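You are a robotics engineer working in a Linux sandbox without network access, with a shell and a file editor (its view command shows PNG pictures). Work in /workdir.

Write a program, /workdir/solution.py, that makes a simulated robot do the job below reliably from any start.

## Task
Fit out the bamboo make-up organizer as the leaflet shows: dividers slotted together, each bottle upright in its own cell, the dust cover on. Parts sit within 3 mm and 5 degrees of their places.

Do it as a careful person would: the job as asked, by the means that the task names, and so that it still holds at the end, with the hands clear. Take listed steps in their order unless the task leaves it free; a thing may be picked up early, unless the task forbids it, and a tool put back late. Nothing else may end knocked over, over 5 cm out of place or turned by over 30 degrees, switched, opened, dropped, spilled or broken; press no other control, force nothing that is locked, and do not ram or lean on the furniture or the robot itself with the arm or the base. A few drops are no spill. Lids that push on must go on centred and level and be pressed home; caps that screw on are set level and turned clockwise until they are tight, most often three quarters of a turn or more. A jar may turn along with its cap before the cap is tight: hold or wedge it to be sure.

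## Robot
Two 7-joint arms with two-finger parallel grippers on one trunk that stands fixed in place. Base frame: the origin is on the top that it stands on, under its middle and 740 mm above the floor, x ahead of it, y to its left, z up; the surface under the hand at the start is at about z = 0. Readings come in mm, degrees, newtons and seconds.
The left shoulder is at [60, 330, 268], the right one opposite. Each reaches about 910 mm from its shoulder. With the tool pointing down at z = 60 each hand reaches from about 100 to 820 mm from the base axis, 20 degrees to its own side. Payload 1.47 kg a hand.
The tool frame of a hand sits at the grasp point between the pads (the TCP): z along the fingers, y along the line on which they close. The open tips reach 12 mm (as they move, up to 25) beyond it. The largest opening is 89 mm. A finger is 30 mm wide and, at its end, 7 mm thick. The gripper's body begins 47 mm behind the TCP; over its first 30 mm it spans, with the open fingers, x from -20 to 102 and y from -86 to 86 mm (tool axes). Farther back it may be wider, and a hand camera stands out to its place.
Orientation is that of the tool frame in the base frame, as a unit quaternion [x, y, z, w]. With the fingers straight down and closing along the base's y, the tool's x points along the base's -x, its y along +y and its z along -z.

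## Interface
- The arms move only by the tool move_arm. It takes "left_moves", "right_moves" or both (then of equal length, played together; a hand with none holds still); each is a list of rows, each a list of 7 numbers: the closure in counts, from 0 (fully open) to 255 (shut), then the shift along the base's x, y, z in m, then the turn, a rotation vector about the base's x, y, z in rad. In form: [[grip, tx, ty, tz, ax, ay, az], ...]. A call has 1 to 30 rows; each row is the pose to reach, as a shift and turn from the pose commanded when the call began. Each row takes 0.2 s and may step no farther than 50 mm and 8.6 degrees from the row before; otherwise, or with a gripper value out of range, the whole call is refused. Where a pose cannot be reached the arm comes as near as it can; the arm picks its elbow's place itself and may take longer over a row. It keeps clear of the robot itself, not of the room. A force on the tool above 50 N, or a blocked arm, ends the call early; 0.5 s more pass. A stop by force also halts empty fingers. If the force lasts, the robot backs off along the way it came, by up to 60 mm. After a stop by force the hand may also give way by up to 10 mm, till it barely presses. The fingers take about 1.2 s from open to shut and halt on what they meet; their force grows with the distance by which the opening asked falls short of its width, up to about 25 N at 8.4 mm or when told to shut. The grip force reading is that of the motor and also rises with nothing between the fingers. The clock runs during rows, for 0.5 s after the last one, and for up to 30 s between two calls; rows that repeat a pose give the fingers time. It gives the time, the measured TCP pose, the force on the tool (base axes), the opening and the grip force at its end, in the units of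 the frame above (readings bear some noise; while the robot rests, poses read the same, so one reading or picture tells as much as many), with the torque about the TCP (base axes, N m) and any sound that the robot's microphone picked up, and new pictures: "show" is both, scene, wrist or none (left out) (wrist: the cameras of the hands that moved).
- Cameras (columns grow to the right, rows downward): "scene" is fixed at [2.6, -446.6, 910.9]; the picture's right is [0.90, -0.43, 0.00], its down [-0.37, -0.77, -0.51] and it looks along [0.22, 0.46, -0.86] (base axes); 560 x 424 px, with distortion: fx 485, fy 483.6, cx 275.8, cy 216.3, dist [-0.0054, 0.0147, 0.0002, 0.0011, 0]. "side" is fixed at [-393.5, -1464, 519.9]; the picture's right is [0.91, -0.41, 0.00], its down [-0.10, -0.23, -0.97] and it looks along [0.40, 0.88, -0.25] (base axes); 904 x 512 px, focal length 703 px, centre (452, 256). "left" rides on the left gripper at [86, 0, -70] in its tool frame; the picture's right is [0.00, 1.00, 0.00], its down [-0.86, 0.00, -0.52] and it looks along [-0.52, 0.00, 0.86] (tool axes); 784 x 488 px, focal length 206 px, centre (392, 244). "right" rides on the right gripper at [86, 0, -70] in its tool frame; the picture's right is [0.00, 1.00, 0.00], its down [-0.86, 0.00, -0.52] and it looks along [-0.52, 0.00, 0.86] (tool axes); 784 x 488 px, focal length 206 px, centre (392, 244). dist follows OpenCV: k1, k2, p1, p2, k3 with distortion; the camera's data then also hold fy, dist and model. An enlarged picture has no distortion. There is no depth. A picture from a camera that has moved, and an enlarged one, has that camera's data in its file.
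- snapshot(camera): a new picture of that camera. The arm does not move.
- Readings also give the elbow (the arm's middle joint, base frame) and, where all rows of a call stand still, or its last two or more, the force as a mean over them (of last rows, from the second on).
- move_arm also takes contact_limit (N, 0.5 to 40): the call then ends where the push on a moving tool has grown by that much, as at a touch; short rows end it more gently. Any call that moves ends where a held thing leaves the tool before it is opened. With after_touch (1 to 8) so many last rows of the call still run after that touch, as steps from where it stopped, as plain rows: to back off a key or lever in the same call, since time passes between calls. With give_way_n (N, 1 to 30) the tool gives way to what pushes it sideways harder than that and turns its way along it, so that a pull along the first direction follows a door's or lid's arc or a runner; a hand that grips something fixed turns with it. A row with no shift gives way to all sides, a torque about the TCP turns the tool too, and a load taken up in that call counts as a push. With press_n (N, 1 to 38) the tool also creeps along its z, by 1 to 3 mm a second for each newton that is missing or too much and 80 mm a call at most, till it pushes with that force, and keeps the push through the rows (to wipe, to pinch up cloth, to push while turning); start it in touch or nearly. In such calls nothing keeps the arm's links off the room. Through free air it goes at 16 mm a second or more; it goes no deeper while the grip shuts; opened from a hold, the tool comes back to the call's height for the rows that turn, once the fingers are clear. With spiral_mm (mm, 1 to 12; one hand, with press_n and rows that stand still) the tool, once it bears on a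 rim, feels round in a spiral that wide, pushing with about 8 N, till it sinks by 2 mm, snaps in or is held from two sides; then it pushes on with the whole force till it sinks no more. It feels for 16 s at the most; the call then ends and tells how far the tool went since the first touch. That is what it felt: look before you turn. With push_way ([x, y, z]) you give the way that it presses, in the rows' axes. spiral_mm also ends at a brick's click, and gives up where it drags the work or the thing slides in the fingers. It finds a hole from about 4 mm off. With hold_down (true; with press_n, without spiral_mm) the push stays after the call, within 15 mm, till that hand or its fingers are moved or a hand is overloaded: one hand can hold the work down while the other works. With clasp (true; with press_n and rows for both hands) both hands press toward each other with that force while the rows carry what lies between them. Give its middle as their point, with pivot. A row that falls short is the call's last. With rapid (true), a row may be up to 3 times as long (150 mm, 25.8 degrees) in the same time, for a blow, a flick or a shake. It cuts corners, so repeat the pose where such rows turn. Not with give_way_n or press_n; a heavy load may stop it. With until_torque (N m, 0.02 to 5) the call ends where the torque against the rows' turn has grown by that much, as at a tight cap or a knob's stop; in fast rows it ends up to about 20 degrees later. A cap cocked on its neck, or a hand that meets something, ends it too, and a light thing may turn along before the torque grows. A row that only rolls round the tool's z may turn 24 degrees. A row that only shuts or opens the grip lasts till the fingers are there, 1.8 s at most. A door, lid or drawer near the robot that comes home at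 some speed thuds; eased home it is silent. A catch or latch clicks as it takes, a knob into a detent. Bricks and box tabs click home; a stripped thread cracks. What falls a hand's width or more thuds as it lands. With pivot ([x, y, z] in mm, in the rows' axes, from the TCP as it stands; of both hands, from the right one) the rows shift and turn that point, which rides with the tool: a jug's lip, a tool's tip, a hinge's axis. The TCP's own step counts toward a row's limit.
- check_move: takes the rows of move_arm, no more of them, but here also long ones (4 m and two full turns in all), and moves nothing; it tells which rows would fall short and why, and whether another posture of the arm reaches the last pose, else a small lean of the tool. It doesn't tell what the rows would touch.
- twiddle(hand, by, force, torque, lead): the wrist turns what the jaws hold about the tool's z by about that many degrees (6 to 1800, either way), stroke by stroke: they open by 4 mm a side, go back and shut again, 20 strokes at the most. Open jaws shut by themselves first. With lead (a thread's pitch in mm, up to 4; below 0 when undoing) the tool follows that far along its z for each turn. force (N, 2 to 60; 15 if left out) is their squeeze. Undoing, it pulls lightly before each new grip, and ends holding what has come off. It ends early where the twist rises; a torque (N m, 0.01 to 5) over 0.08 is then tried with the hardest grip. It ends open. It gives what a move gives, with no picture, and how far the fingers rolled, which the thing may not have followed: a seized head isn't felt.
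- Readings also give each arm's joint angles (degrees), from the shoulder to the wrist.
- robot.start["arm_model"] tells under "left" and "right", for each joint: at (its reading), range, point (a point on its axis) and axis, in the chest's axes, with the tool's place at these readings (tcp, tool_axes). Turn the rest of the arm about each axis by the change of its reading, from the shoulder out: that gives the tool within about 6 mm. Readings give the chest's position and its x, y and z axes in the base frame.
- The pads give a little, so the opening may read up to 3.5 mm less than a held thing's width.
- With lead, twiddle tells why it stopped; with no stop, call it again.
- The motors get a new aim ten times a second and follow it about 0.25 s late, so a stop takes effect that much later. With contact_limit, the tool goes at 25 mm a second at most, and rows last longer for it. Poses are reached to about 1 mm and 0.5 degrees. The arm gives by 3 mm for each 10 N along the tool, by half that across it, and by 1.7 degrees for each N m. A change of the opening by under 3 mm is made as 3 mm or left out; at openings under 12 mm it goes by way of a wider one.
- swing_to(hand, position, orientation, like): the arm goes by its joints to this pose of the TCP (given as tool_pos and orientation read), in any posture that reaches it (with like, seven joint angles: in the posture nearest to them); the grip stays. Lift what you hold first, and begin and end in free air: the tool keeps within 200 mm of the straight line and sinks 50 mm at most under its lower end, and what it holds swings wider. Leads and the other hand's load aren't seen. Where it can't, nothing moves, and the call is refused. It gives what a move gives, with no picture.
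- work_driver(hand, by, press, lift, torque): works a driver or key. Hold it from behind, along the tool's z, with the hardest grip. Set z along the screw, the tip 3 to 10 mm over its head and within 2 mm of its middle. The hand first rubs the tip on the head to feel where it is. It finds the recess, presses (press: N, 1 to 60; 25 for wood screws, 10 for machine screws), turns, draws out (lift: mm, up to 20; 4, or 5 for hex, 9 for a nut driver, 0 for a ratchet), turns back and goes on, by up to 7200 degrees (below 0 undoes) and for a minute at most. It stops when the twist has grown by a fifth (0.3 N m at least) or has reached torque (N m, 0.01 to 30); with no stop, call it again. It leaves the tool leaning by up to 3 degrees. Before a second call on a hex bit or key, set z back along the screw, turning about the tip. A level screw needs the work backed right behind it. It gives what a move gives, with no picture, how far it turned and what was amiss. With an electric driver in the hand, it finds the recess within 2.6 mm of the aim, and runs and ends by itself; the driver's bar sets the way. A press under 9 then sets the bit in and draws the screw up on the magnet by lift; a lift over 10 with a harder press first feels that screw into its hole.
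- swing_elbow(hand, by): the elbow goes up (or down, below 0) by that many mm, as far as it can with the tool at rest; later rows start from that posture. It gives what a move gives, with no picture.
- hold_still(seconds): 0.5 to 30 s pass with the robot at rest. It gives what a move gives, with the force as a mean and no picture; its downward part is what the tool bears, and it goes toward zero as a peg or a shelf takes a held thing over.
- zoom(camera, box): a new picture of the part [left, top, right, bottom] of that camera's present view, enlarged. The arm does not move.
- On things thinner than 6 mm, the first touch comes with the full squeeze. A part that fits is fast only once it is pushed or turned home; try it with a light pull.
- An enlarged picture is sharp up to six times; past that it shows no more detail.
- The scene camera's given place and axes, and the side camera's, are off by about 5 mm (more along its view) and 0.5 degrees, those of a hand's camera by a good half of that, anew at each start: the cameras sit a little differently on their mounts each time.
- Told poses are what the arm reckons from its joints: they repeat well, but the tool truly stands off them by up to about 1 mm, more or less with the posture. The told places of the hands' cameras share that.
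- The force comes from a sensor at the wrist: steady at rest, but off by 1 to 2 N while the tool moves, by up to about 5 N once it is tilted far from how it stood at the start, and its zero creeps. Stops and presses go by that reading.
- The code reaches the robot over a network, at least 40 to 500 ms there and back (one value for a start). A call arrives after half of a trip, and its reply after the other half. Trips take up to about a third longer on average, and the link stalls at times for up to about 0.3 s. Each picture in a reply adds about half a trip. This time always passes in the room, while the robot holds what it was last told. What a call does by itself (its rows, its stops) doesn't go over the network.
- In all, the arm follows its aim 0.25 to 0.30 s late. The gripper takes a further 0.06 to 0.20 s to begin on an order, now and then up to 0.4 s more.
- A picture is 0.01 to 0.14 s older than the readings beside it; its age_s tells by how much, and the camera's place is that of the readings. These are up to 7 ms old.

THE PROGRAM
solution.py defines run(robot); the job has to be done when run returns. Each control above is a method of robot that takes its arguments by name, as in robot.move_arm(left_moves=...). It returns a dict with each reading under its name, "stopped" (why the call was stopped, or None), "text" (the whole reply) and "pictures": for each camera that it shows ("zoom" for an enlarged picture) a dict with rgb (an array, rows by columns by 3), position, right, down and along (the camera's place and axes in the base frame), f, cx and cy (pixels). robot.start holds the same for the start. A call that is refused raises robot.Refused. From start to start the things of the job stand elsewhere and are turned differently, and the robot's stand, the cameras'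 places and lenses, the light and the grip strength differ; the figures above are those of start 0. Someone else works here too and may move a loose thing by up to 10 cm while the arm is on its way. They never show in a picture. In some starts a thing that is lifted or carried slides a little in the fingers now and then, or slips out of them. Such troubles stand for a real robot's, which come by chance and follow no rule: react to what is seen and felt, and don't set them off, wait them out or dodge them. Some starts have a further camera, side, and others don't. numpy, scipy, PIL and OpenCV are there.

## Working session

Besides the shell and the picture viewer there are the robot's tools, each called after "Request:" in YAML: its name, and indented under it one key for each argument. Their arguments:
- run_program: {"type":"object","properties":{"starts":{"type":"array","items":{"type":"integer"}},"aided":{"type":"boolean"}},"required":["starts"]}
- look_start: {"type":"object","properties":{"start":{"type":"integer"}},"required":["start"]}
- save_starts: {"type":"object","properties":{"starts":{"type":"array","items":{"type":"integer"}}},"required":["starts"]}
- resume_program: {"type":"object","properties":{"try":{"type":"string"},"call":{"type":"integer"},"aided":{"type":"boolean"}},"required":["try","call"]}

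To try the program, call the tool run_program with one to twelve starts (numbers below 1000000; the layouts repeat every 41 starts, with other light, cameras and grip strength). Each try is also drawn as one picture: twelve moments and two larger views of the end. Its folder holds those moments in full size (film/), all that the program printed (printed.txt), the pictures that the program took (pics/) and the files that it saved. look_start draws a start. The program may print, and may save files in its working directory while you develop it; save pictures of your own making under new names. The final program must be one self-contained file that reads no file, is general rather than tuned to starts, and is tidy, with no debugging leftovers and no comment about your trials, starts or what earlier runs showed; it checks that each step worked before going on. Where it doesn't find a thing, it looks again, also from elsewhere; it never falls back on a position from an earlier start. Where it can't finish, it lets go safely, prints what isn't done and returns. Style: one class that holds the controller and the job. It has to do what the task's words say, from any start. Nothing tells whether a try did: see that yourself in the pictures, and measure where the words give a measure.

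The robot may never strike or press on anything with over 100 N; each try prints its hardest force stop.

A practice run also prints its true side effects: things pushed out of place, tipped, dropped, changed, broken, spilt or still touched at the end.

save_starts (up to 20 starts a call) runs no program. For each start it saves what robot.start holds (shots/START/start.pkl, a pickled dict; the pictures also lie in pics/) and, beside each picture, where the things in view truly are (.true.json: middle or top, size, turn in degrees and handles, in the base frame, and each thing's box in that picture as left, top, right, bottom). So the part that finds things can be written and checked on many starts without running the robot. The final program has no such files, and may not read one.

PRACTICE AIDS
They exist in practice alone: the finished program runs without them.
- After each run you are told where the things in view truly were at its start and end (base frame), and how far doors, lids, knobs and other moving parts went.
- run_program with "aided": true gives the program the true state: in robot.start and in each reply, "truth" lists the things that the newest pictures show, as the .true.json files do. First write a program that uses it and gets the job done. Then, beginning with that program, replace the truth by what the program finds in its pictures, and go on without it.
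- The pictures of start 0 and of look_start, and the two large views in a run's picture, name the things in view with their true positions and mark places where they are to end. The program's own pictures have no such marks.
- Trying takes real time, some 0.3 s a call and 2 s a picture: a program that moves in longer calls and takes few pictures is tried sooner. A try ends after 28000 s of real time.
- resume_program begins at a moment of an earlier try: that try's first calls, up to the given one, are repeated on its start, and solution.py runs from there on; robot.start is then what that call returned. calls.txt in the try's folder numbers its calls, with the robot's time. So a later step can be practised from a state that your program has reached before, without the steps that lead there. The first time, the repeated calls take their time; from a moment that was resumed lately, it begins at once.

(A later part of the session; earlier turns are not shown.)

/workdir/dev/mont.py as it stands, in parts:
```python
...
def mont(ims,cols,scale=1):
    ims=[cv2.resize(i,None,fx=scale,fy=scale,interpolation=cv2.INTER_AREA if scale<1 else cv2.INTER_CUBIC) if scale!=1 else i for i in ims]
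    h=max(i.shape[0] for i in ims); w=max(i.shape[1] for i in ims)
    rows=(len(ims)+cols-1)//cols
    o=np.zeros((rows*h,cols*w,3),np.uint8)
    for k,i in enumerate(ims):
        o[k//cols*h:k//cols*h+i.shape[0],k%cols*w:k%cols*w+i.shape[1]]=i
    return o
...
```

Request:
run_program:
  starts: [12,26,36,11,23,4,20,34,6,25]
  aided: true

```text
start 12: the program ran to its end; ended at 49 s after 25 calls; force stops 0; side effects: none; picture: runs/010_start12/film.png
truly, at the start (base frame, mm): bamboo organizer middle [285.0, 66.0, 19.0], turned 12.0 degrees; long brown divider middle [154.0, 315.0, 23.0], turned -83.0 degrees; short cream divider middle [233.0, 325.0, 23.0], turned -83.0 degrees; long brown divider middle [194.0, 320.0, 23.0], turned -83.0 degrees; short cream divider middle [273.0, 330.0, 23.0], turned -83.0 degrees; brown foundation bottle middle [473.0, -236.0, 37.0], turned 46.0 degrees; beige foundation bottle middle [458.0, -103.0, 37.0], turned -53.0 degrees; cream foundation bottle middle [113.0, -219.0, 37.0], turned -32.0 degrees; purple nail lacquer bottle middle [389.0, -239.0, 35.0], turned -120.0 degrees; red nail lacquer bottle middle [177.0, -170.0, 35.0], turned 61.0 degrees; pink nail lacquer bottle middle [302.0, -169.0, 35.0], turned -128.0 degrees; green serum bottle middle [359.0, -90.0, 39.0], turned 113.0 degrees; orange serum bottle middle [440.0, 134.0, 39.0], turned 69.0 degrees; blue serum bottle middle [246.0, -277.0, 39.0], turned -92.0 degrees; clear dust cover middle [449.0, 298.0, 55.0], turned 4.0 degrees; organizer leaflet middle [628.0, -90.0, 133.0], turned -91.0 degrees
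truly, at the end (base frame, mm): bamboo organizer middle [285.0, 66.0, 19.0], turned 12.0 degrees; long brown divider middle [154.0, 315.0, 23.0], turned -83.0 degrees; short cream divider middle [233.0, 325.0, 23.0], turned -83.0 degrees; long brown divider middle [194.0, 320.0, 23.0], turned -83.0 degrees; short cream divider middle [273.0, 330.0, 23.0], turned -83.0 degrees; brown foundation bottle middle [473.0, -236.0, 37.0], turned 46.0 degrees; beige foundation bottle middle [458.0, -103.0, 37.0], turned -53.0 degrees; cream foundation bottle middle [113.0, -219.0, 37.0], turned -32.0 degrees; purple nail lacquer bottle middle [389.0, -239.0, 35.0], turned -120.0 degrees; red nail lacquer bottle middle [177.0, -170.0, 35.0], turned 61.0 degrees; pink nail lacquer bottle middle [302.0, -169.0, 35.0], turned -128.0 degrees; green serum bottle middle [359.0, -90.0, 39.0], turned 113.0 degrees; orange serum bottle middle [440.0, 134.0, 39.0], turned 69.0 degrees; blue serum bottle middle [246.0, -277.0, 39.0], turned -92.0 degrees; clear dust cover middle [449.0, 298.0, 55.0], turned 4.0 degrees

start 26: the program ran to its end; ended at 44 s after 25 calls; force stops 0; side effects: none; picture: runs/010_start26/film.png
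truly, at the start (base frame, mm): bamboo organizer middle [177.0, -11.0, 19.0], turned -13.0 degrees; long brown divider middle [152.0, 206.0, 23.0], turned -81.0 degrees; short cream divider middle [231.0, 218.0, 23.0], turned -81.0 degrees; long brown divider middle [191.0, 212.0, 23.0], turned -81.0 degrees; short cream divider middle [270.0, 225.0, 23.0], turned -81.0 degrees; brown foundation bottle middle [63.0, -238.0, 37.0], turned -170.0 degrees; beige foundation bottle middle [186.0, -198.0, 37.0], turned 48.0 degrees; cream foundation bottle middle [153.0, -286.0, 37.0], turned 25.0 degrees; purple nail lacquer bottle middle [220.0, -344.0, 35.0], turned 15.0 degrees; red nail lacquer bottle middle [254.0, -189.0, 35.0], turned -87.0 degrees; pink nail lacquer bottle middle [369.0, 27.0, 35.0], turned 162.0 degrees; green serum bottle middle [-34.0, -119.0, 39.0], turned 45.0 degrees; orange serum bottle middle [94.0, -172.0, 39.0], turned 68.0 degrees; blue serum bottle middle [366.0, -113.0, 39.0], turned 56.0 degrees; clear dust cover middle [446.0, 289.0, 55.0], turned 54.0 degrees; organizer leaflet middle [537.0, -60.0, 133.0], turned -89.0 degrees
truly, at the end (base frame, mm): bamboo organizer middle [177.0, -11.0, 19.0], turned -13.0 degrees; long brown divider middle [152.0, 206.0, 23.0], turned -81.0 degrees; short cream divider middle [231.0, 218.0, 23.0], turned -81.0 degrees; long brown divider middle [191.0, 212.0, 23.0], turned -81.0 degrees; short cream divider middle [270.0, 225.0, 23.0], turned -81.0 degrees; brown foundation bottle middle [63.0, -238.0, 37.0], turned -170.0 degrees; beige foundation bottle middle [186.0, -198.0, 37.0], turned 48.0 degrees; cream foundation bottle middle [153.0, -286.0, 37.0], turned 25.0 degrees; purple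 nail lacquer bottle middle [220.0, -344.0, 35.0], turned 15.0 degrees; red nail lacquer bottle middle [254.0, -189.0, 35.0], turned -87.0 degrees; pink nail lacquer bottle middle [369.0, 27.0, 35.0], turned 162.0 degrees; green serum bottle middle [-34.0, -119.0, 39.0], turned 45.0 degrees; orange serum bottle middle [94.0, -172.0, 39.0], turned 68.0 degrees; blue serum bottle middle [366.0, -113.0, 39.0], turned 56.0 degrees; clear dust cover middle [446.0, 289.0, 55.0], turned 54.0 degrees; organizer leaflet middle [537.0, -60.0, 133.0], turned -89.0 degrees

start 36: the program ran to its end; ended at 48 s after 25 calls; force stops 0; side effects: none; picture: runs/010_start36/film.png
truly, at the start (base frame, mm): bamboo organizer middle [385.0, -50.0, 19.0], turned -107.0 degrees; long brown divider middle [75.0, 108.0, 23.0], turned -72.0 degrees; short cream divider middle [151.0, 133.0, 23.0], turned -72.0 degrees; long brown divider middle [113.0, 121.0, 23.0], turned -72.0 degrees; short cream divider middle [189.0, 145.0, 23.0], turned -72.0 degrees; brown foundation bottle middle [310.0, -230.0, 37.0], turned 145.0 degrees; beige foundation bottle middle [504.0, -379.0, 37.0], turned -17.0 degrees; cream foundation bottle middle [357.0, -296.0, 37.0], turned -122.0 degrees; purple nail lacquer bottle middle [254.0, -321.0, 35.0], turned -129.0 degrees; red nail lacquer bottle middle [233.0, -16.0, 35.0], turned -170.0 degrees; pink nail lacquer bottle middle [-4.0, -91.0, 35.0], turned 73.0 degrees; green serum bottle middle [166.0, -417.0, 39.0], turned 130.0 degrees; orange serum bottle middle [227.0, -202.0, 39.0], turned -114.0 degrees; blue serum bottle middle [265.0, -386.0, 39.0], turned -71.0 degrees; clear dust cover middle [416.0, 252.0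, 55.0], turned -1.0 degrees; organizer leaflet middle [625.0, -75.0, 133.0], turned -93.0 degrees
truly, at the end (base frame, mm): bamboo organizer middle [385.0, -50.0, 19.0], turned -107.0 degrees; long brown divider middle [75.0, 108.0, 23.0], turned -72.0 degrees; short cream divider middle [151.0, 133.0, 23.0], turned -72.0 degrees; long brown divider middle [113.0, 121.0, 23.0], turned -72.0 degrees; short cream divider middle [189.0, 145.0, 23.0], turned -72.0 degrees; brown foundation bottle middle [310.0, -230.0, 37.0], turned 145.0 degrees; beige foundation bottle middle [504.0, -379.0, 37.0], turned -17.0 degrees; cream foundation bottle middle [357.0, -296.0, 37.0], turned -122.0 degrees; purple nail lacquer bottle middle [254.0, -321.0, 35.0], turned -129.0 degrees; red nail lacquer bottle middle [233.0, -16.0, 35.0], turned -170.0 degrees; pink nail lacquer bottle middle [-4.0, -91.0, 35.0], turned 73.0 degrees; green serum bottle middle [166.0, -417.0, 39.0], turned 130.0 degrees; orange serum bottle middle [227.0, -202.0, 39.0], turned -114.0 degrees; blue serum bottle middle [265.0, -386.0, 39.0], turned -71.0 degrees; clear dust cover middle [416.0, 252.0, 55.0], turned -1.0 degrees; divider holder middle [132.0, 127.0, 9.0], turned -72.0 degrees

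start 11: the program ran to its end; ended at 49 s after 25 calls; force stops 0; side effects: none; picture: runs/010_start11/film.png
truly, at the start (base frame, mm): bamboo organizer middle [226.0, -46.0, 19.0], turned -160.0 degrees; long brown divider middle [245.0, 183.0, 23.0], turned -70.0 degrees; short cream divider middle [321.0, 210.0, 23.0], turned -70.0 degrees; long brown divider middle [283.0, 196.0, 23.0], turned -70.0 degrees; short cream divider middle [358.0, 223.0, 23.0], turned -70.0 degrees; brown foundation bottle middle [51.0, -221.0, 37.0], turned -9.0 degrees; beige foundation bottle middle [379.0, -212.0, 37.0], turned -160.0 degrees; cream foundation bottle middle [286.0, -224.0, 37.0], turned -113.0 degrees; purple nail lacquer bottle middle [236.0, -415.0, 35.0], turned 24.0 degrees; red nail lacquer bottle middle [425.0, -29.0, 35.0], turned -81.0 degrees; pink nail lacquer bottle middle [223.0, -265.0, 35.0], turned -129.0 degrees; green serum bottle middle [377.0, -311.0, 39.0], turned -165.0 degrees; orange serum bottle middle [186.0, -334.0, 39.0], turned 98.0 degrees; blue serum bottle middle [142.0, -404.0, 39.0], turned 148.0 degrees; clear dust cover middle [539.0, 226.0, 55.0], turned -63.0 degrees; divider holder middle [302.0, 203.0, 9.0], turned -70.0 degrees
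truly, at the end (base frame, mm): bamboo organizer middle [226.0, -46.0, 19.0], turned -160.0 degrees; long brown divider middle [245.0, 183.0, 23.0], turned -70.0 degrees; short cream divider middle [321.0, 210.0, 23.0], turned -70.0 degrees; long brown divider middle [283.0, 196.0, 23.0], turned -70.0 degrees; short cream divider middle [358.0, 223.0, 23.0], turned -70.0 degrees; brown foundation bottle middle [51.0, -221.0, 37.0], turned -9.0 degrees; beige foundation bottle middle [379.0, -212.0, 37.0], turned -160.0 degrees; cream foundation bottle middle [286.0, -224.0, 37.0], turned -113.0 degrees; purple nail lacquer bottle middle [236.0, -415.0, 35.0], turned 24.0 degrees; red nail lacquer bottle middle [425.0, -29.0, 35.0], turned -81.0 degrees; pink nail lacquer bottle middle [223.0, -265.0, 35.0], turned -129.0 degrees; green serum bottle middle [377.0, -311.0, 39.0], turned -165.0 degrees; orange serum bottle middle [186.0, -334.0, 39.0], turned 98.0 degrees; blue serum bottle middle [142.0, -404.0, 39.0], turned 148.0 degrees; clear dust cover middle [539.0, 226.0, 55.0], turned -63.0 degrees; divider holder middle [302.0, 203.0, 9.0], turned -70.0 degrees

start 23: the program ran to its end; ended at 56 s after 25 calls; force stops 0; side effects: none; picture: runs/010_start23/film.png
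truly, at the start (base frame, mm): bamboo organizer middle [319.0, 144.0, 19.0], turned -99.0 degrees; long brown divider middle [175.0, 323.0, 23.0], turned -73.0 degrees; short cream divider middle [252.0, 346.0, 23.0], turned -73.0 degrees; long brown divider middle [213.0, 335.0, 23.0], turned -73.0 degrees; short cream divider middle [290.0, 358.0, 23.0], turned -73.0 degrees; brown foundation bottle middle [132.0, -237.0, 37.0], turned 42.0 degrees; beige foundation bottle middle [213.0, -164.0, 37.0], turned -144.0 degrees; cream foundation bottle middle [286.0, -171.0, 37.0], turned 57.0 degrees; purple nail lacquer bottle middle [374.0, -278.0, 35.0], turned -76.0 degrees; red nail lacquer bottle middle [252.0, 8.0, 35.0], turned -54.0 degrees; pink nail lacquer bottle middle [512.0, 67.0, 35.0], turned -53.0 degrees; green serum bottle middle [528.0, 218.0, 39.0], turned 95.0 degrees; orange serum bottle middle [526.0, -52.0, 39.0], turned 178.0 degrees; blue serum bottle middle [381.0, -50.0, 39.0], turned 114.0 degrees; clear dust cover middle [491.0, 365.0, 55.0], turned 79.0 degrees; organizer leaflet middle [694.0, 40.0, 133.0], turned -90.0 degrees
truly, at the end (base frame, mm): bamboo organizer middle [319.0, 144.0, 19.0], turned -99.0 degrees; long brown divider middle [175.0, 323.0, 23.0], turned -73.0 degrees; short cream divider middle [252.0, 346.0, 23.0], turned -73.0 degrees; long brown divider middle [213.0, 335.0, 23.0], turned -73.0 degrees; short cream divider middle [290.0, 358.0, 23.0], turned -73.0 degrees; brown foundation bottle middle [132.0, -237.0, 37.0], turned 42.0 degrees; beige foundation bottle middle [213.0, -164.0, 37.0], turned -144.0 degrees; cream foundation bottle middle [286.0, -171.0, 37.0], turned 57.0 degrees; purple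 nail lacquer bottle middle [374.0, -278.0, 35.0], turned -76.0 degrees; red nail lacquer bottle middle [252.0, 8.0, 35.0], turned -54.0 degrees; pink nail lacquer bottle middle [512.0, 67.0, 35.0], turned -53.0 degrees; green serum bottle middle [528.0, 218.0, 39.0], turned 95.0 degrees; orange serum bottle middle [526.0, -52.0, 39.0], turned 178.0 degrees; blue serum bottle middle [381.0, -50.0, 39.0], turned 114.0 degrees; clear dust cover middle [491.0, 365.0, 55.0], turned 79.0 degrees

start 4: the program ran to its end; ended at 46 s after 25 calls; force stops 0; side effects: none; picture: runs/010_start4/film.png
truly, at the start (base frame, mm): bamboo organizer middle [334.0, 34.0, 19.0], turned -177.0 degrees; long brown divider middle [228.0, 268.0, 23.0], turned -106.0 degrees; short cream divider middle [305.0, 246.0, 23.0], turned -106.0 degrees; long brown divider middle [266.0, 257.0, 23.0], turned -106.0 degrees; short cream divider middle [343.0, 235.0, 23.0], turned -106.0 degrees; brown foundation bottle middle [157.0, -375.0, 37.0], turned -127.0 degrees; beige foundation bottle middle [207.0, -6.0, 37.0], turned 2.0 degrees; cream foundation bottle middle [551.0, -219.0, 37.0], turned -44.0 degrees; purple nail lacquer bottle middle [237.0, -103.0, 35.0], turned 93.0 degrees; red nail lacquer bottle middle [331.0, -275.0, 35.0], turned -9.0 degrees; pink nail lacquer bottle middle [474.0, -210.0, 35.0], turned -132.0 degrees; green serum bottle middle [489.0, 1.0, 39.0], turned 76.0 degrees; orange serum bottle middle [222.0, -209.0, 39.0], turned -23.0 degrees; blue serum bottle middle [407.0, -197.0, 39.0], turned -150.0 degrees; clear dust cover middle [507.0, 365.0, 55.0], turned -175.0 degrees; divider holder middle [285.0, 251.0, 9.0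], turned -106.0 degrees
truly, at the end (base frame, mm): bamboo organizer middle [334.0, 34.0, 19.0], turned -177.0 degrees; long brown divider middle [228.0, 268.0, 23.0], turned -106.0 degrees; short cream divider middle [305.0, 246.0, 23.0], turned -106.0 degrees; long brown divider middle [266.0, 257.0, 23.0], turned -106.0 degrees; short cream divider middle [343.0, 235.0, 23.0], turned -106.0 degrees; brown foundation bottle middle [157.0, -375.0, 37.0], turned -127.0 degrees; beige foundation bottle middle [207.0, -6.0, 37.0], turned 2.0 degrees; cream foundation bottle middle [551.0, -219.0, 37.0], turned -44.0 degrees; purple nail lacquer bottle middle [237.0, -103.0, 35.0], turned 93.0 degrees; red nail lacquer bottle middle [331.0, -275.0, 35.0], turned -9.0 degrees; pink nail lacquer bottle middle [474.0, -210.0, 35.0], turned -132.0 degrees; green serum bottle middle [489.0, 1.0, 39.0], turned 76.0 degrees; orange serum bottle middle [222.0, -209.0, 39.0], turned -23.0 degrees; blue serum bottle middle [407.0, -197.0, 39.0], turned -150.0 degrees; clear dust cover middle [507.0, 365.0, 55.0], turned -175.0 degrees; divider holder middle [285.0, 251.0, 9.0], turned -106.0 degrees

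start 20: the program ran to its end; ended at 56 s after 25 calls; force stops 0; side effects: none; picture: runs/010_start20/film.png
truly, at the start (base frame, mm): bamboo organizer middle [357.0, 141.0, 19.0], turned -84.0 degrees; long brown divider middle [181.0, 378.0, 23.0], turned -112.0 degrees; short cream divider middle [255.0, 347.0, 23.0], turned -112.0 degrees; long brown divider middle [218.0, 363.0, 23.0], turned -112.0 degrees; short cream divider middle [292.0, 332.0, 23.0], turned -112.0 degrees; brown foundation bottle middle [547.0, 65.0, 37.0], turned -149.0 degrees; beige foundation bottle middle [394.0, -83.0, 37.0], turned -158.0 degrees; cream foundation bottle middle [452.0, -19.0, 37.0], turned -95.0 degrees; purple nail lacquer bottle middle [366.0, -5.0, 35.0], turned -77.0 degrees; red nail lacquer bottle middle [319.0, -141.0, 35.0], turned 65.0 degrees; pink nail lacquer bottle middle [541.0, 5.0, 35.0], turned -180.0 degrees; green serum bottle middle [299.0, -65.0, 39.0], turned 159.0 degrees; orange serum bottle middle [149.0, 101.0, 39.0], turned -31.0 degrees; blue serum bottle middle [522.0, -127.0, 39.0], turned 42.0 degrees; clear dust cover middle [435.0, 537.0, 55.0], turned 162.0 degrees; organizer leaflet middle [688.0, 19.0, 133.0], turned -91.0 degrees
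truly, at the end (base frame, mm): bamboo organizer middle [357.0, 141.0, 19.0], turned -84.0 degrees; long brown divider middle [181.0, 378.0, 23.0], turned -112.0 degrees; short cream divider middle [255.0, 347.0, 23.0], turned -112.0 degrees; long brown divider middle [218.0, 363.0, 23.0], turned -112.0 degrees; short cream divider middle [292.0, 332.0, 23.0], turned -112.0 degrees; brown foundation bottle middle [547.0, 65.0, 37.0], turned -149.0 degrees; beige foundation bottle middle [394.0, -83.0, 37.0], turned -158.0 degrees; cream foundation bottle middle [452.0, -19.0, 37.0], turned -95.0 degrees; purple nail lacquer bottle middle [366.0, -5.0, 35.0], turned -77.0 degrees; red nail lacquer bottle middle [319.0, -141.0, 35.0], turned 65.0 degrees; pink nail lacquer bottle middle [541.0, 5.0, 35.0], turned -180.0 degrees; green serum bottle middle [299.0, -65.0, 39.0], turned 159.0 degrees; orange serum bottle middle [149.0, 101.0, 39.0], turned -31.0 degrees; blue serum bottle middle [522.0, -127.0, 39.0], turned 42.0 degrees; clear dust cover middle [435.0, 537.0, 55.0], turned 162.0 degrees

start 34: the program ran to its end; ended at 47 s after 25 calls; force stops 0; side effects: none; picture: runs/010_start34/film.png
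truly, at the start (base frame, mm): bamboo organizer middle [278.0, -28.0, 19.0], turned -90.0 degrees; long brown divider middle [231.0, 200.0, 23.0], turned -94.0 degrees; short cream divider middle [311.0, 195.0, 23.0], turned -94.0 degrees; long brown divider middle [271.0, 197.0, 23.0], turned -94.0 degrees; short cream divider middle [351.0, 192.0, 23.0], turned -94.0 degrees; brown foundation bottle middle [371.0, -243.0, 37.0], turned -48.0 degrees; beige foundation bottle middle [68.0, -221.0, 37.0], turned -48.0 degrees; cream foundation bottle middle [435.0, -29.0, 37.0], turned -56.0 degrees; purple nail lacquer bottle middle [57.0, -81.0, 35.0], turned 65.0 degrees; red nail lacquer bottle middle [463.0, 50.0, 35.0], turned 137.0 degrees; pink nail lacquer bottle middle [243.0, -416.0, 35.0], turned 143.0 degrees; green serum bottle middle [297.0, -219.0, 39.0], turned 111.0 degrees; orange serum bottle middle [145.0, -74.0, 39.0], turned 105.0 degrees; blue serum bottle middle [438.0, -244.0, 39.0], turned -19.0 degrees; clear dust cover middle [431.0, 410.0, 55.0], turned -85.0 degrees; organizer leaflet middle [613.0, -6.0, 133.0], turned -90.0 degrees
truly, at the end (base frame, mm): bamboo organizer middle [278.0, -28.0, 19.0], turned -90.0 degrees; long brown divider middle [231.0, 200.0, 23.0], turned -94.0 degrees; short cream divider middle [311.0, 195.0, 23.0], turned -94.0 degrees; long brown divider middle [271.0, 197.0, 23.0], turned -94.0 degrees; short cream divider middle [351.0, 192.0, 23.0], turned -94.0 degrees; brown foundation bottle middle [371.0, -243.0, 37.0], turned -48.0 degrees; beige foundation bottle middle [68.0, -221.0, 37.0], turned -48.0 degrees; cream foundation bottle middle [435.0, -29.0, 37.0], turned -56.0 degrees;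 purple nail lacquer bottle middle [57.0, -81.0, 35.0], turned 65.0 degrees; red nail lacquer bottle middle [463.0, 50.0, 35.0], turned 137.0 degrees; pink nail lacquer bottle middle [243.0, -416.0, 35.0], turned 143.0 degrees; green serum bottle middle [297.0, -219.0, 39.0], turned 111.0 degrees; orange serum bottle middle [145.0, -74.0, 39.0], turned 105.0 degrees; blue serum bottle middle [438.0, -244.0, 39.0], turned -19.0 degrees; clear dust cover middle [431.0, 410.0, 55.0], turned -85.0 degrees; divider holder middle [291.0, 196.0, 9.0], turned -94.0 degrees

start 6: the program ran to its end; ended at 46 s after 25 calls; force stops 0; side effects: none; picture: runs/010_start6/film.png
truly, at the start (base frame, mm): bamboo organizer middle [252.0, 180.0, 19.0], turned -99.0 degrees; long brown divider middle [177.0, 441.0, 23.0], turned -116.0 degrees; short cream divider middle [249.0, 406.0, 23.0], turned -116.0 degrees; long brown divider middle [213.0, 423.0, 23.0], turned -116.0 degrees; short cream divider middle [285.0, 389.0, 23.0], turned -116.0 degrees; brown foundation bottle middle [296.0, -117.0, 37.0], turned -145.0 degrees; beige foundation bottle middle [195.0, -179.0, 37.0], turned 15.0 degrees; cream foundation bottle middle [423.0, -18.0, 37.0], turned 77.0 degrees; purple nail lacquer bottle middle [512.0, -133.0, 35.0], turned 39.0 degrees; red nail lacquer bottle middle [414.0, 78.0, 35.0], turned 150.0 degrees; pink nail lacquer bottle middle [490.0, 23.0, 35.0], turned -56.0 degrees; green serum bottle middle [400.0, -170.0, 39.0], turned 23.0 degrees; orange serum bottle middle [280.0, 30.0, 39.0], turned 134.0 degrees; blue serum bottle middle [82.0, 104.0, 39.0], turned -135.0 degrees; clear dust cover middle [491.0, 408.0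, 55.0], turned 96.0 degrees; organizer leaflet middle [671.0, 96.0, 133.0], turned -91.0 degrees
truly, at the end (base frame, mm): bamboo organizer middle [252.0, 180.0, 19.0], turned -99.0 degrees; long brown divider middle [177.0, 441.0, 23.0], turned -116.0 degrees; short cream divider middle [249.0, 406.0, 23.0], turned -116.0 degrees; long brown divider middle [213.0, 423.0, 23.0], turned -116.0 degrees; short cream divider middle [285.0, 389.0, 23.0], turned -116.0 degrees; brown foundation bottle middle [296.0, -117.0, 37.0], turned -145.0 degrees; beige foundation bottle middle [195.0, -179.0, 37.0], turned 15.0 degrees; cream foundation bottle middle [423.0, -18.0, 37.0], turned 77.0 degrees; purple nail lacquer bottle middle [512.0, -133.0, 35.0], turned 39.0 degrees; red nail lacquer bottle middle [414.0, 78.0, 35.0], turned 150.0 degrees; pink nail lacquer bottle middle [490.0, 23.0, 35.0], turned -56.0 degrees; green serum bottle middle [400.0, -170.0, 39.0], turned 23.0 degrees; orange serum bottle middle [280.0, 30.0, 39.0], turned 134.0 degrees; blue serum bottle middle [82.0, 104.0, 39.0], turned -135.0 degrees; clear dust cover middle [491.0, 408.0, 55.0], turned 96.0 degrees

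start 25: the program ran to its end; ended at 51 s after 25 calls; force stops 0; side effects: none; picture: runs/010_start25/film.png
truly, at the start (base frame, mm): bamboo organizer middle [280.0, 20.0, 19.0], turned -89.0 degrees; long brown divider middle [29.0, 149.0, 23.0], turned -92.0 degrees; short cream divider middle [109.0, 146.0, 23.0], turned -92.0 degrees; long brown divider middle [69.0, 148.0, 23.0], turned -92.0 degrees; short cream divider middle [149.0, 145.0, 23.0], turned -92.0 degrees; brown foundation bottle middle [28.0, -147.0, 37.0], turned 4.0 degrees; beige foundation bottle middle [245.0, -410.0, 37.0], turned 137.0 degrees; cream foundation bottle middle [251.0, -167.0, 37.0], turned -14.0 degrees; purple nail lacquer bottle middle [132.0, -194.0, 35.0], turned 90.0 degrees; red nail lacquer bottle middle [433.0, -148.0, 35.0], turned -121.0 degrees; pink nail lacquer bottle middle [256.0, -234.0, 35.0], turned 34.0 degrees; green serum bottle middle [93.0, -97.0, 39.0], turned 154.0 degrees; orange serum bottle middle [218.0, -302.0, 39.0], turned 80.0 degrees; blue serum bottle middle [411.0, -221.0, 39.0], turned -108.0 degrees; clear dust cover middle [403.0, 377.0, 55.0], turned 101.0 degrees; organizer leaflet middle [589.0, -129.0, 133.0], turned -91.0 degrees
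truly, at the end (base frame, mm): bamboo organizer middle [280.0, 20.0, 19.0], turned -89.0 degrees; long brown divider middle [29.0, 149.0, 23.0], turned -92.0 degrees; short cream divider middle [109.0, 146.0, 23.0], turned -92.0 degrees; long brown divider middle [69.0, 148.0, 23.0], turned -92.0 degrees; short cream divider middle [149.0, 145.0, 23.0], turned -92.0 degrees; brown foundation bottle middle [28.0, -147.0, 37.0], turned 4.0 degrees; beige foundation bottle middle [245.0, -410.0, 37.0], turned 137.0 degrees; cream foundation bottle middle [251.0, -167.0, 37.0], turned -14.0 degrees; purple nail lacquer bottle middle [132.0, -194.0, 35.0], turned 90.0 degrees; red nail lacquer bottle middle [433.0, -148.0, 35.0], turned -121.0 degrees; pink nail lacquer bottle middle [256.0, -234.0, 35.0], turned 34.0 degrees; green serum bottle middle [93.0, -97.0, 39.0], turned 154.0 degrees; orange serum bottle middle [218.0, -302.0, 39.0], turned 80.0 degrees; blue serum bottle middle [411.0, -221.0, 39.0], turned -108.0 degrees; clear dust cover middle [403.0, 377.0, 55.0], turned 101.0 degrees; divider holder middle [89.0, 147.0, 9.0], turned -92.0 degrees
```

```bash
cd /workdir; ls; ls dev runs; nproc; free -g
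```

```text
dev
pics
runs
shots
solution.py
start0
dev:
g1.py
g2.py
g3.py
g4.py
geo.py
mont.py
stats.py
truth.pkl
x1.py
x2.py
x3.py
x4.py
x5.py
xbase.py

runs:
003_start0
004_start0
005_start1
005_start17
005_start2
005_start22
005_start26
005_start6
006_start0
007_start0
008_start0
009_start0
010_start11
010_start12
010_start20
010_start23
010_start25
010_start26
010_start34
010_start36
010_start4
010_start6
2
               total        used        free      shared  buff/cache   available
Mem:               3           0           3           0           0           3
Swap:              0           0           0
```

```bash
cd /workdir; cat dev/xbase.py dev/x5.py dev/geo.py dev/mont.py
```

```text
import numpy as np, cv2, pickle, time
from scipy.spatial.transform import Rotation as Rot
SH={'left':np.array([60.,330.]),'right':np.array([60.,-330.])}
def wrap(a): return (a+180)%360-180
def down(phi,tilt=0):
    c,s=np.cos(np.radians(phi)),np.sin(np.radians(phi))
    return np.array([[c,s,0],[s,-c,0],[0,0,-1.]])@Rot.from_rotvec([0,np.radians(tilt),0]).as_matrix()
class X:
    def __init__(s,robot):
        s.rb=robot; s.r=robot.start; s.grip={'left':0,'right':0}; s.log=[]
        s.truth={}
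        s.note(s.r)
    def note(s,r):
        if 'left_tool_pos' in r: s.r=r
        if r.get('truth'): s.truth=r['truth']
        return r
    def pose(s,h): return np.array(s.r[h+'_tool_pos'],float),Rot.from_quat(s.r[h+'_orientation']).as_matrix()
    def rad(s,h,p): d=np.array(p[:2])-SH[h]; return np.degrees(np.arctan2(d[1],d[0]))
    def go(s,h,p,phi,tilt=0,grip=None,step=40,hold=1,**kw):
        p0,R0=s.pose(h); p=np.array(p,float)
        if grip is not None: s.grip[h]=grip
        phi0=np.degrees(np.arctan2(R0[0,1],-R0[1,1])); t0=np.degrees(np.arcsin(R0[2,0]))
        j7=s.r[h+'_joint angles'][6]
        sg=1 if h=='left' else -1
        a0=wrap(phi0-s.rad(h,p0))
        if abs(a0)>120 and np.sign(a0)!=np.sign(j7*sg): a0+=360*np.sign(j7*sg)
        a1=wrap(phi-s.rad(h,p))
        dphi=(a1-a0)+wrap(s.rad(h,p)-s.rad(h,p0))
        n=int(max(1,np.ceil(np.linalg.norm(p-p0)/step),np.ceil((abs(dphi)+abs(tilt-t0))/8)))
        way=[(p0+(p-p0)*k/n,down(phi0+dphi*k/n,t0+(tilt-t0)*k/n)) for k in range(1,n+1)]
        way+=[way[-1]]*hold
        while way:
            part,way=way[:20],way[20:]
            rows=[[s.grip[h],*((q-p0)/1000),*Rot.from_matrix(R@R0.T).as_rotvec()] for q,R in part]
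            r=s.note(s.rb.move_arm(**{h+'_moves':[[float(v) for v in x] for x in rows]},**kw))
            p0,R0=s.pose(h)
            if r['stopped']: print('stopped',r['stopped']); break
        e=p0-p; er=np.degrees(Rot.from_matrix(R0@down(phi,tilt).T).as_rotvec())
        pass
        return r
    def fingers(s,h,g):
        s.grip[h]=g
        r=s.note(s.rb.move_arm(**{h+'_moves':[[g,0,0,0,0,0,0]]*2}))
        pass
        return r
    def shot(s,cam,tag,pts=None):
        if pts is None:
            r=s.rb.snapshot(camera=cam); v=r['pictures'][cam]
        else:
            if cam in SH:
                p,R=s.pose(cam); C=p+R@[86,0,-70]; A=R@np.array([[0,1,0],[-.857,0,-.5153],[-.5153,0,.857]]).T; f,c,sz=206.4,np.array([392,244]),(784,488)
            else:
                v=s.rb.start['pictures'][cam]; C=v['position']; A=np.array([v['right'],v['down'],v['along']]).T; f,c,sz=v['f'],np.array([v['cx'],v['cy']]),v['rgb'].shape[1::-1]
            q=(np.array(pts)-C)@A; uv=c+f*q[:,:2]/q[:,2:]
            lo=np.maximum(uv.min(0),0); hi=np.minimum(uv.max(0),sz)
            r=s.rb.zoom(camera=cam,box=[int(lo[0]),int(lo[1]),int(hi[0]),int(hi[1])]); v=r['pictures']['zoom']
        s.note(r)
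        v=dict(v); v['cam']=cam; v['tag']=tag; v['reading']={k:x for k,x in s.r.items() if k not in('pictures','arm_model')}
        s.log.append(v); return v
    def thing(s,n,k=0): return [t for t in s.rb.start['truth'] if n in t['name']][k]
    def save(s): pickle.dump(s.log,open('log.pkl','wb'))
def box(c,r,z0,z1): return [[c[0]+a*r,c[1]+b*r,z] for a in(-1,1) for b in(-1,1) for z in(z0,z1)]
def run(robot):
    x=X(robot)
    def both(tag):
        for h in('left','right'): one(h,tag)
    def one(h,tag):
        r=robot.zoom(camera=h,box=[168,0,616,279]); v=dict(r['pictures']['zoom']); v['cam']=h; v['tag']=tag
        v['reading']={k:y for k,y in x.r.items() if k not in('pictures','arm_model','truth')}; x.log.append(v)
    for h in('left','right'):
        p,R=x.pose(h); n=5
        x.note(robot.move_arm(**{h+'_moves':[[0,0,0,(400-p[2])/1000*k/n,0,0,0] for k in range(1,n+1)]}))
    for h in('left','right'): x.shot(h,'full')
    both('up')
    for h,s in(('left',1),('right',-1)):
        x.go(h,[330,330*s,340],0); one(h,'front')
        x.go(h,[230,420*s,340],90*s); one(h,'side')
        if h=='left': x.go(h,[60,620,340],90)
    x.go('right',[240,0,340],90); one('right','mid'); x.go('right',[330,-330,340],0); x.go('right',[60,-620,340],-90)
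    x.go('left',[330,330,340],0); x.go('left',[240,0,340],-90); one('left','mid')
    x.save()
"""offline geometry measurement"""
import pickle,numpy as np,cv2
from scipy.spatial.transform import Rotation as Rot
from scipy.spatial import ConvexHull
from scipy.optimize import least_squares
from scipy import ndimage as ndi
np.set_printoptions(precision=2,suppress=True,linewidth=150)
def cam(v,he,src='cam'):
    A=np.array([v['right'],v['down'],v['along']]); U,_,Vt=np.linalg.svd(A); A=U@Vt; C=np.array(v['position'])
    if src=='tool':
        h=v['cam']; r=v['reading']; p=np.array(r[h+'_tool_pos']); R=Rot.from_quat(r[h+'_orientation']).as_matrix()
        s,c=np.sin(np.radians(31.14)),np.cos(np.radians(31.14))
        C=p+R@[86.26,0,-69.7]; A=np.array([[0,1,0],[-c,0,-s],[-s,0,c]])@R.T
    return C+A.T@he[:3], Rot.from_rotvec(np.radians(he[3:6])).as_matrix()@A
def proj(v,CA,P):
    q=(P-CA[0])@CA[1].T
    return np.stack([v['cx']+v['f']*q[...,0]/q[...,2],v['cy']+v['f']*q[...,1]/q[...,2]],-1)
def place(P,p):
    return P@Rot.from_euler('z',p[3],degrees=True).as_matrix().T+p[:3]
def snap(v,uv,n,R):
    im=v.setdefault('im',cv2.GaussianBlur(v['rgb'].astype(np.float32),(0,0),0.8))
    s=np.arange(-R-1,R+1.01,.25); t=np.stack([-n[:,1],n[:,0]],1)
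    pr=0
    for k in(-2,-1,0,1,2):
        xy=(uv[:,None]+s[None,:,None]*n[:,None]+k*t[:,None]-PIX).astype(np.float32)
        pr=pr+cv2.remap(im,xy[...,0],xy[...,1],cv2.INTER_CUBIC,borderMode=cv2.BORDER_REPLICATE)/5
    g=np.linalg.norm(pr[:,4:]-pr[:,:-4],axis=2); s=s[2:-2]
    k=np.clip((g*np.exp(-.5*(s/R)**2))[:,1:-1].argmax(1)+1,1,len(s)-2); i=np.arange(len(k))
    a,b,c=g[i,k-1],g[i,k],g[i,k+1]
    off=s[k]+.25*np.clip(.5*(a-c)/np.minimum(a-2*b+c,-1e-6),-1,1)
    return off,b
PIX=0.5
def rect(a,b,z,n=24,m=.06):
    t=np.linspace(-1+m,1-m,n); P=[];T=[]
    for s in(-1,1):
        P+=[np.c_[t*a,np.full(n,s*b),np.full(n,z)],np.c_[np.full(n,s*a),t*b,np.full(n,z)]]
        T+=[np.tile([1,0,0],(n,1)),np.tile([0,1,0],(n,1))]
    return np.vstack(P),np.vstack(T)
def ortho(v,CA,pose,z,ext,s=6,plane='z'):
    a=np.arange(ext[0],ext[1],1/s); b=np.arange(ext[3],ext[2],-1/s); Aa,Bb=np.meshgrid(a,b); Z=np.full_like(Aa,z)
    P={'z':np.stack([Aa,Bb,Z],-1),'y':np.stack([Aa,Z,Bb],-1),'x':np.stack([Z,Aa,Bb],-1)}[plane]
    uv=(proj(v,CA,place(P,pose))-PIX).astype(np.float32)
    o=cv2.remap(v['rgb'],uv[...,0],uv[...,1],cv2.INTER_CUBIC)[...,::-1].copy()
    st=5 if s<14 else 2
    for g in np.arange(np.ceil(ext[0]/st)*st,ext[1],st):
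        x=int(round((g-ext[0])*s)); cv2.line(o,(x,0),(x,6),(0,255,255)); 
        if g%(2*st)==0: cv2.putText(o,'%d'%g,(x-8,18),0,.35,(0,255,255)); o[::6,min(x,o.shape[1]-1)]=(0,255,255)
    for g in np.arange(np.ceil(ext[2]/st)*st,ext[3],st):
        y=int(round((ext[3]-g)*s)); cv2.line(o,(0,y),(6,y),(0,255,255))
        if g%(2*st)==0: cv2.putText(o,'%d'%g,(8,y+4),0,.35,(0,255,255)); o[min(y,o.shape[0]-1),::6]=(0,255,255)
    return o
import sys,cv2,numpy as np
def mont(ims,cols,scale=1):
    ims=[cv2.resize(i,None,fx=scale,fy=scale,interpolation=cv2.INTER_AREA if scale<1 else cv2.INTER_CUBIC) if scale!=1 else i for i in ims]
    h=max(i.shape[0] for i in ims); w=max(i.shape[1] for i in ims)
    rows=(len(ims)+cols-1)//cols
    o=np.zeros((rows*h,cols*w,3),np.uint8)
    for k,i in enumerate(ims):
        o[k//cols*h:k//cols*h+i.shape[0],k%cols*w:k%cols*w+i.shape[1]]=i
    return o
if __name__=='__main__':
    out,cols,scale=sys.argv[1],int(sys.argv[2]),float(sys.argv[3])
    cv2.imwrite(out,mont([cv2.imread(f) for f in sys.argv[4:]],cols,scale))
```

```bash
cd /workdir; cat > dev/s1.py <<'E'
import pickle,sys,cv2,numpy as np
sys.path.insert(0,'dev')
from mont import mont
s=sys.argv[1]
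L=pickle.load(open(f'runs/010_start{s}/log.pkl','rb'))
ims=[]
for v in L:
    im=v['rgb'][...,::-1].copy(); cv2.putText(im,v['cam']+' '+v['tag'],(5,20),0,.7,(0,0,255),2); ims.append(im)
    print(v['cam'],v['tag'],v['rgb'].shape,v['f'],v['cx'],v['cy'],np.round(v['position']))
cv2.imwrite('/tmp/m.png',mont(ims[2:],3,.8))
E
python3 dev/s1.py 12; python3 -c "
import pickle
T=pickle.load(open('dev/truth.pkl','rb'))
for t in T[12]: print(t)
"
```

```text
left full (488, 784, 3) 206.4 392.0 244.0 [336. 328. 471.]
right full (488, 784, 3) 206.4 392.0 244.0 [ 353. -142.  469.]
left up (488, 784, 3) 361.0 392.0 426.8 [336. 328. 471.]
right up (488, 784, 3) 361.0 392.0 426.8 [ 353. -142.  469.]
left front (488, 784, 3) 361.0 392.0 426.8 [416. 330. 411.]
left side (488, 784, 3) 361.0 392.0 426.8 [230. 507. 410.]
right front (488, 784, 3) 361.0 392.0 426.8 [ 417. -330.  408.]
right side (488, 784, 3) 361.0 392.0 426.8 [ 231. -506.  409.]
right mid (488, 784, 3) 361.0 392.0 426.8 [240.  86. 410.]
left mid (488, 784, 3) 361.0 392.0 426.8 [240. -86. 411.]
{'name': 'bamboo organizer', 'centre': [285.0, 66.0, 19.0], 'size': [158.0, 182.0, 38.0], 'yaw': 12.0, 'tilt': 0, 'foot_top_z': [0.0, 38.0], 'box': [431, 273, 559, 358]}
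{'name': 'long brown divider', 'centre': [154.0, 315.0, 23.0], 'size': [153.0, 5.0, 30.0], 'yaw': -83.0, 'tilt': 0, 'foot_top_z': [8.0, 38.0], 'box': [554, 374, 569, 488]}
{'name': 'short cream divider', 'centre': [233.0, 325.0, 23.0], 'size': [129.0, 5.0, 30.0], 'yaw': -83.0, 'tilt': 0, 'foot_top_z': [8.0, 38.0], 'box': [467, 371, 493, 468]}
{'name': 'long brown divider', 'centre': [194.0, 320.0, 23.0], 'size': [153.0, 5.0, 30.0], 'yaw': -83.0, 'tilt': 0, 'foot_top_z': [8.0, 38.0], 'box': [509, 370, 532, 482]}
{'name': 'short cream divider', 'centre': [273.0, 330.0, 23.0], 'size': [129.0, 5.0, 30.0], 'yaw': -83.0, 'tilt': 0, 'foot_top_z': [8.0, 38.0], 'box': [424, 368, 457, 463]}
{'name': 'brown foundation bottle', 'centre': [473.0, -236.0, 37.0], 'size': [24.0, 39.0, 74.0], 'yaw': 46.0, 'tilt': 0, 'foot_top_z': [0.0, 74.0], 'box': [434, 201, 454, 244]}
{'name': 'beige foundation bottle', 'centre': [458.0, -103.0, 37.0], 'size': [24.0, 39.0, 74.0], 'yaw': -53.0, 'tilt': 0, 'foot_top_z': [0.0, 74.0], 'box': [412, 222, 438, 269]}
{'name': 'cream foundation bottle', 'centre': [113.0, -219.0, 37.0], 'size': [24.0, 39.0, 74.0], 'yaw': -32.0, 'tilt': 0, 'foot_top_z': [0.0, 74.0]}
{'name': 'purple nail lacquer bottle', 'centre': [389.0, -239.0, 35.0], 'size': [31.0, 39.0, 70.0], 'yaw': -120.0, 'tilt': 0, 'foot_top_z': [0.0, 70.0], 'box': [476, 207, 501, 249]}
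{'name': 'red nail lacquer bottle', 'centre': [177.0, -170.0, 35.0], 'size': [31.0, 39.0, 70.0], 'yaw': 61.0, 'tilt': 0, 'foot_top_z': [0.0, 70.0], 'box': [588, 230, 618, 277]}
{'name': 'pink nail lacquer bottle', 'centre': [302.0, -169.0, 35.0], 'size': [31.0, 39.0, 70.0], 'yaw': -128.0, 'tilt': 0, 'foot_top_z': [0.0, 70.0], 'box': [513, 223, 541, 268]}
{'name': 'green serum bottle', 'centre': [359.0, -90.0, 39.0], 'size': [39.0, 39.0, 77.0], 'yaw': 113.0, 'tilt': 0, 'foot_top_z': [0.0, 77.0], 'box': [468, 230, 493, 274]}
{'name': 'orange serum bottle', 'centre': [440.0, 134.0, 39.0], 'size': [39.0, 39.0, 77.0], 'yaw': 69.0, 'tilt': 0, 'foot_top_z': [0.0, 77.0], 'box': [359, 273, 389, 333]}
{'name': 'blue serum bottle', 'centre': [246.0, -277.0, 39.0], 'size': [39.0, 39.0, 77.0], 'yaw': -92.0, 'tilt': 0, 'foot_top_z': [0.0, 77.0], 'box': [560, 206, 583, 251]}
{'name': 'clear dust cover', 'centre': [449.0, 298.0, 55.0], 'size': [150.0, 174.0, 109.0], 'yaw': 4.0, 'tilt': 0, 'foot_top_z': [0.0, 109.0], 'box': [194, 281, 394, 440]}
{'name': 'organizer leaflet', 'centre': [628.0, -90.0, 133.0], 'size': [420.0, 193.0, 265.0], 'yaw': -91.0, 'tilt': 0, 'foot_top_z': [0.0, 265.0], 'box': [203, 86, 426, 313]}
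```

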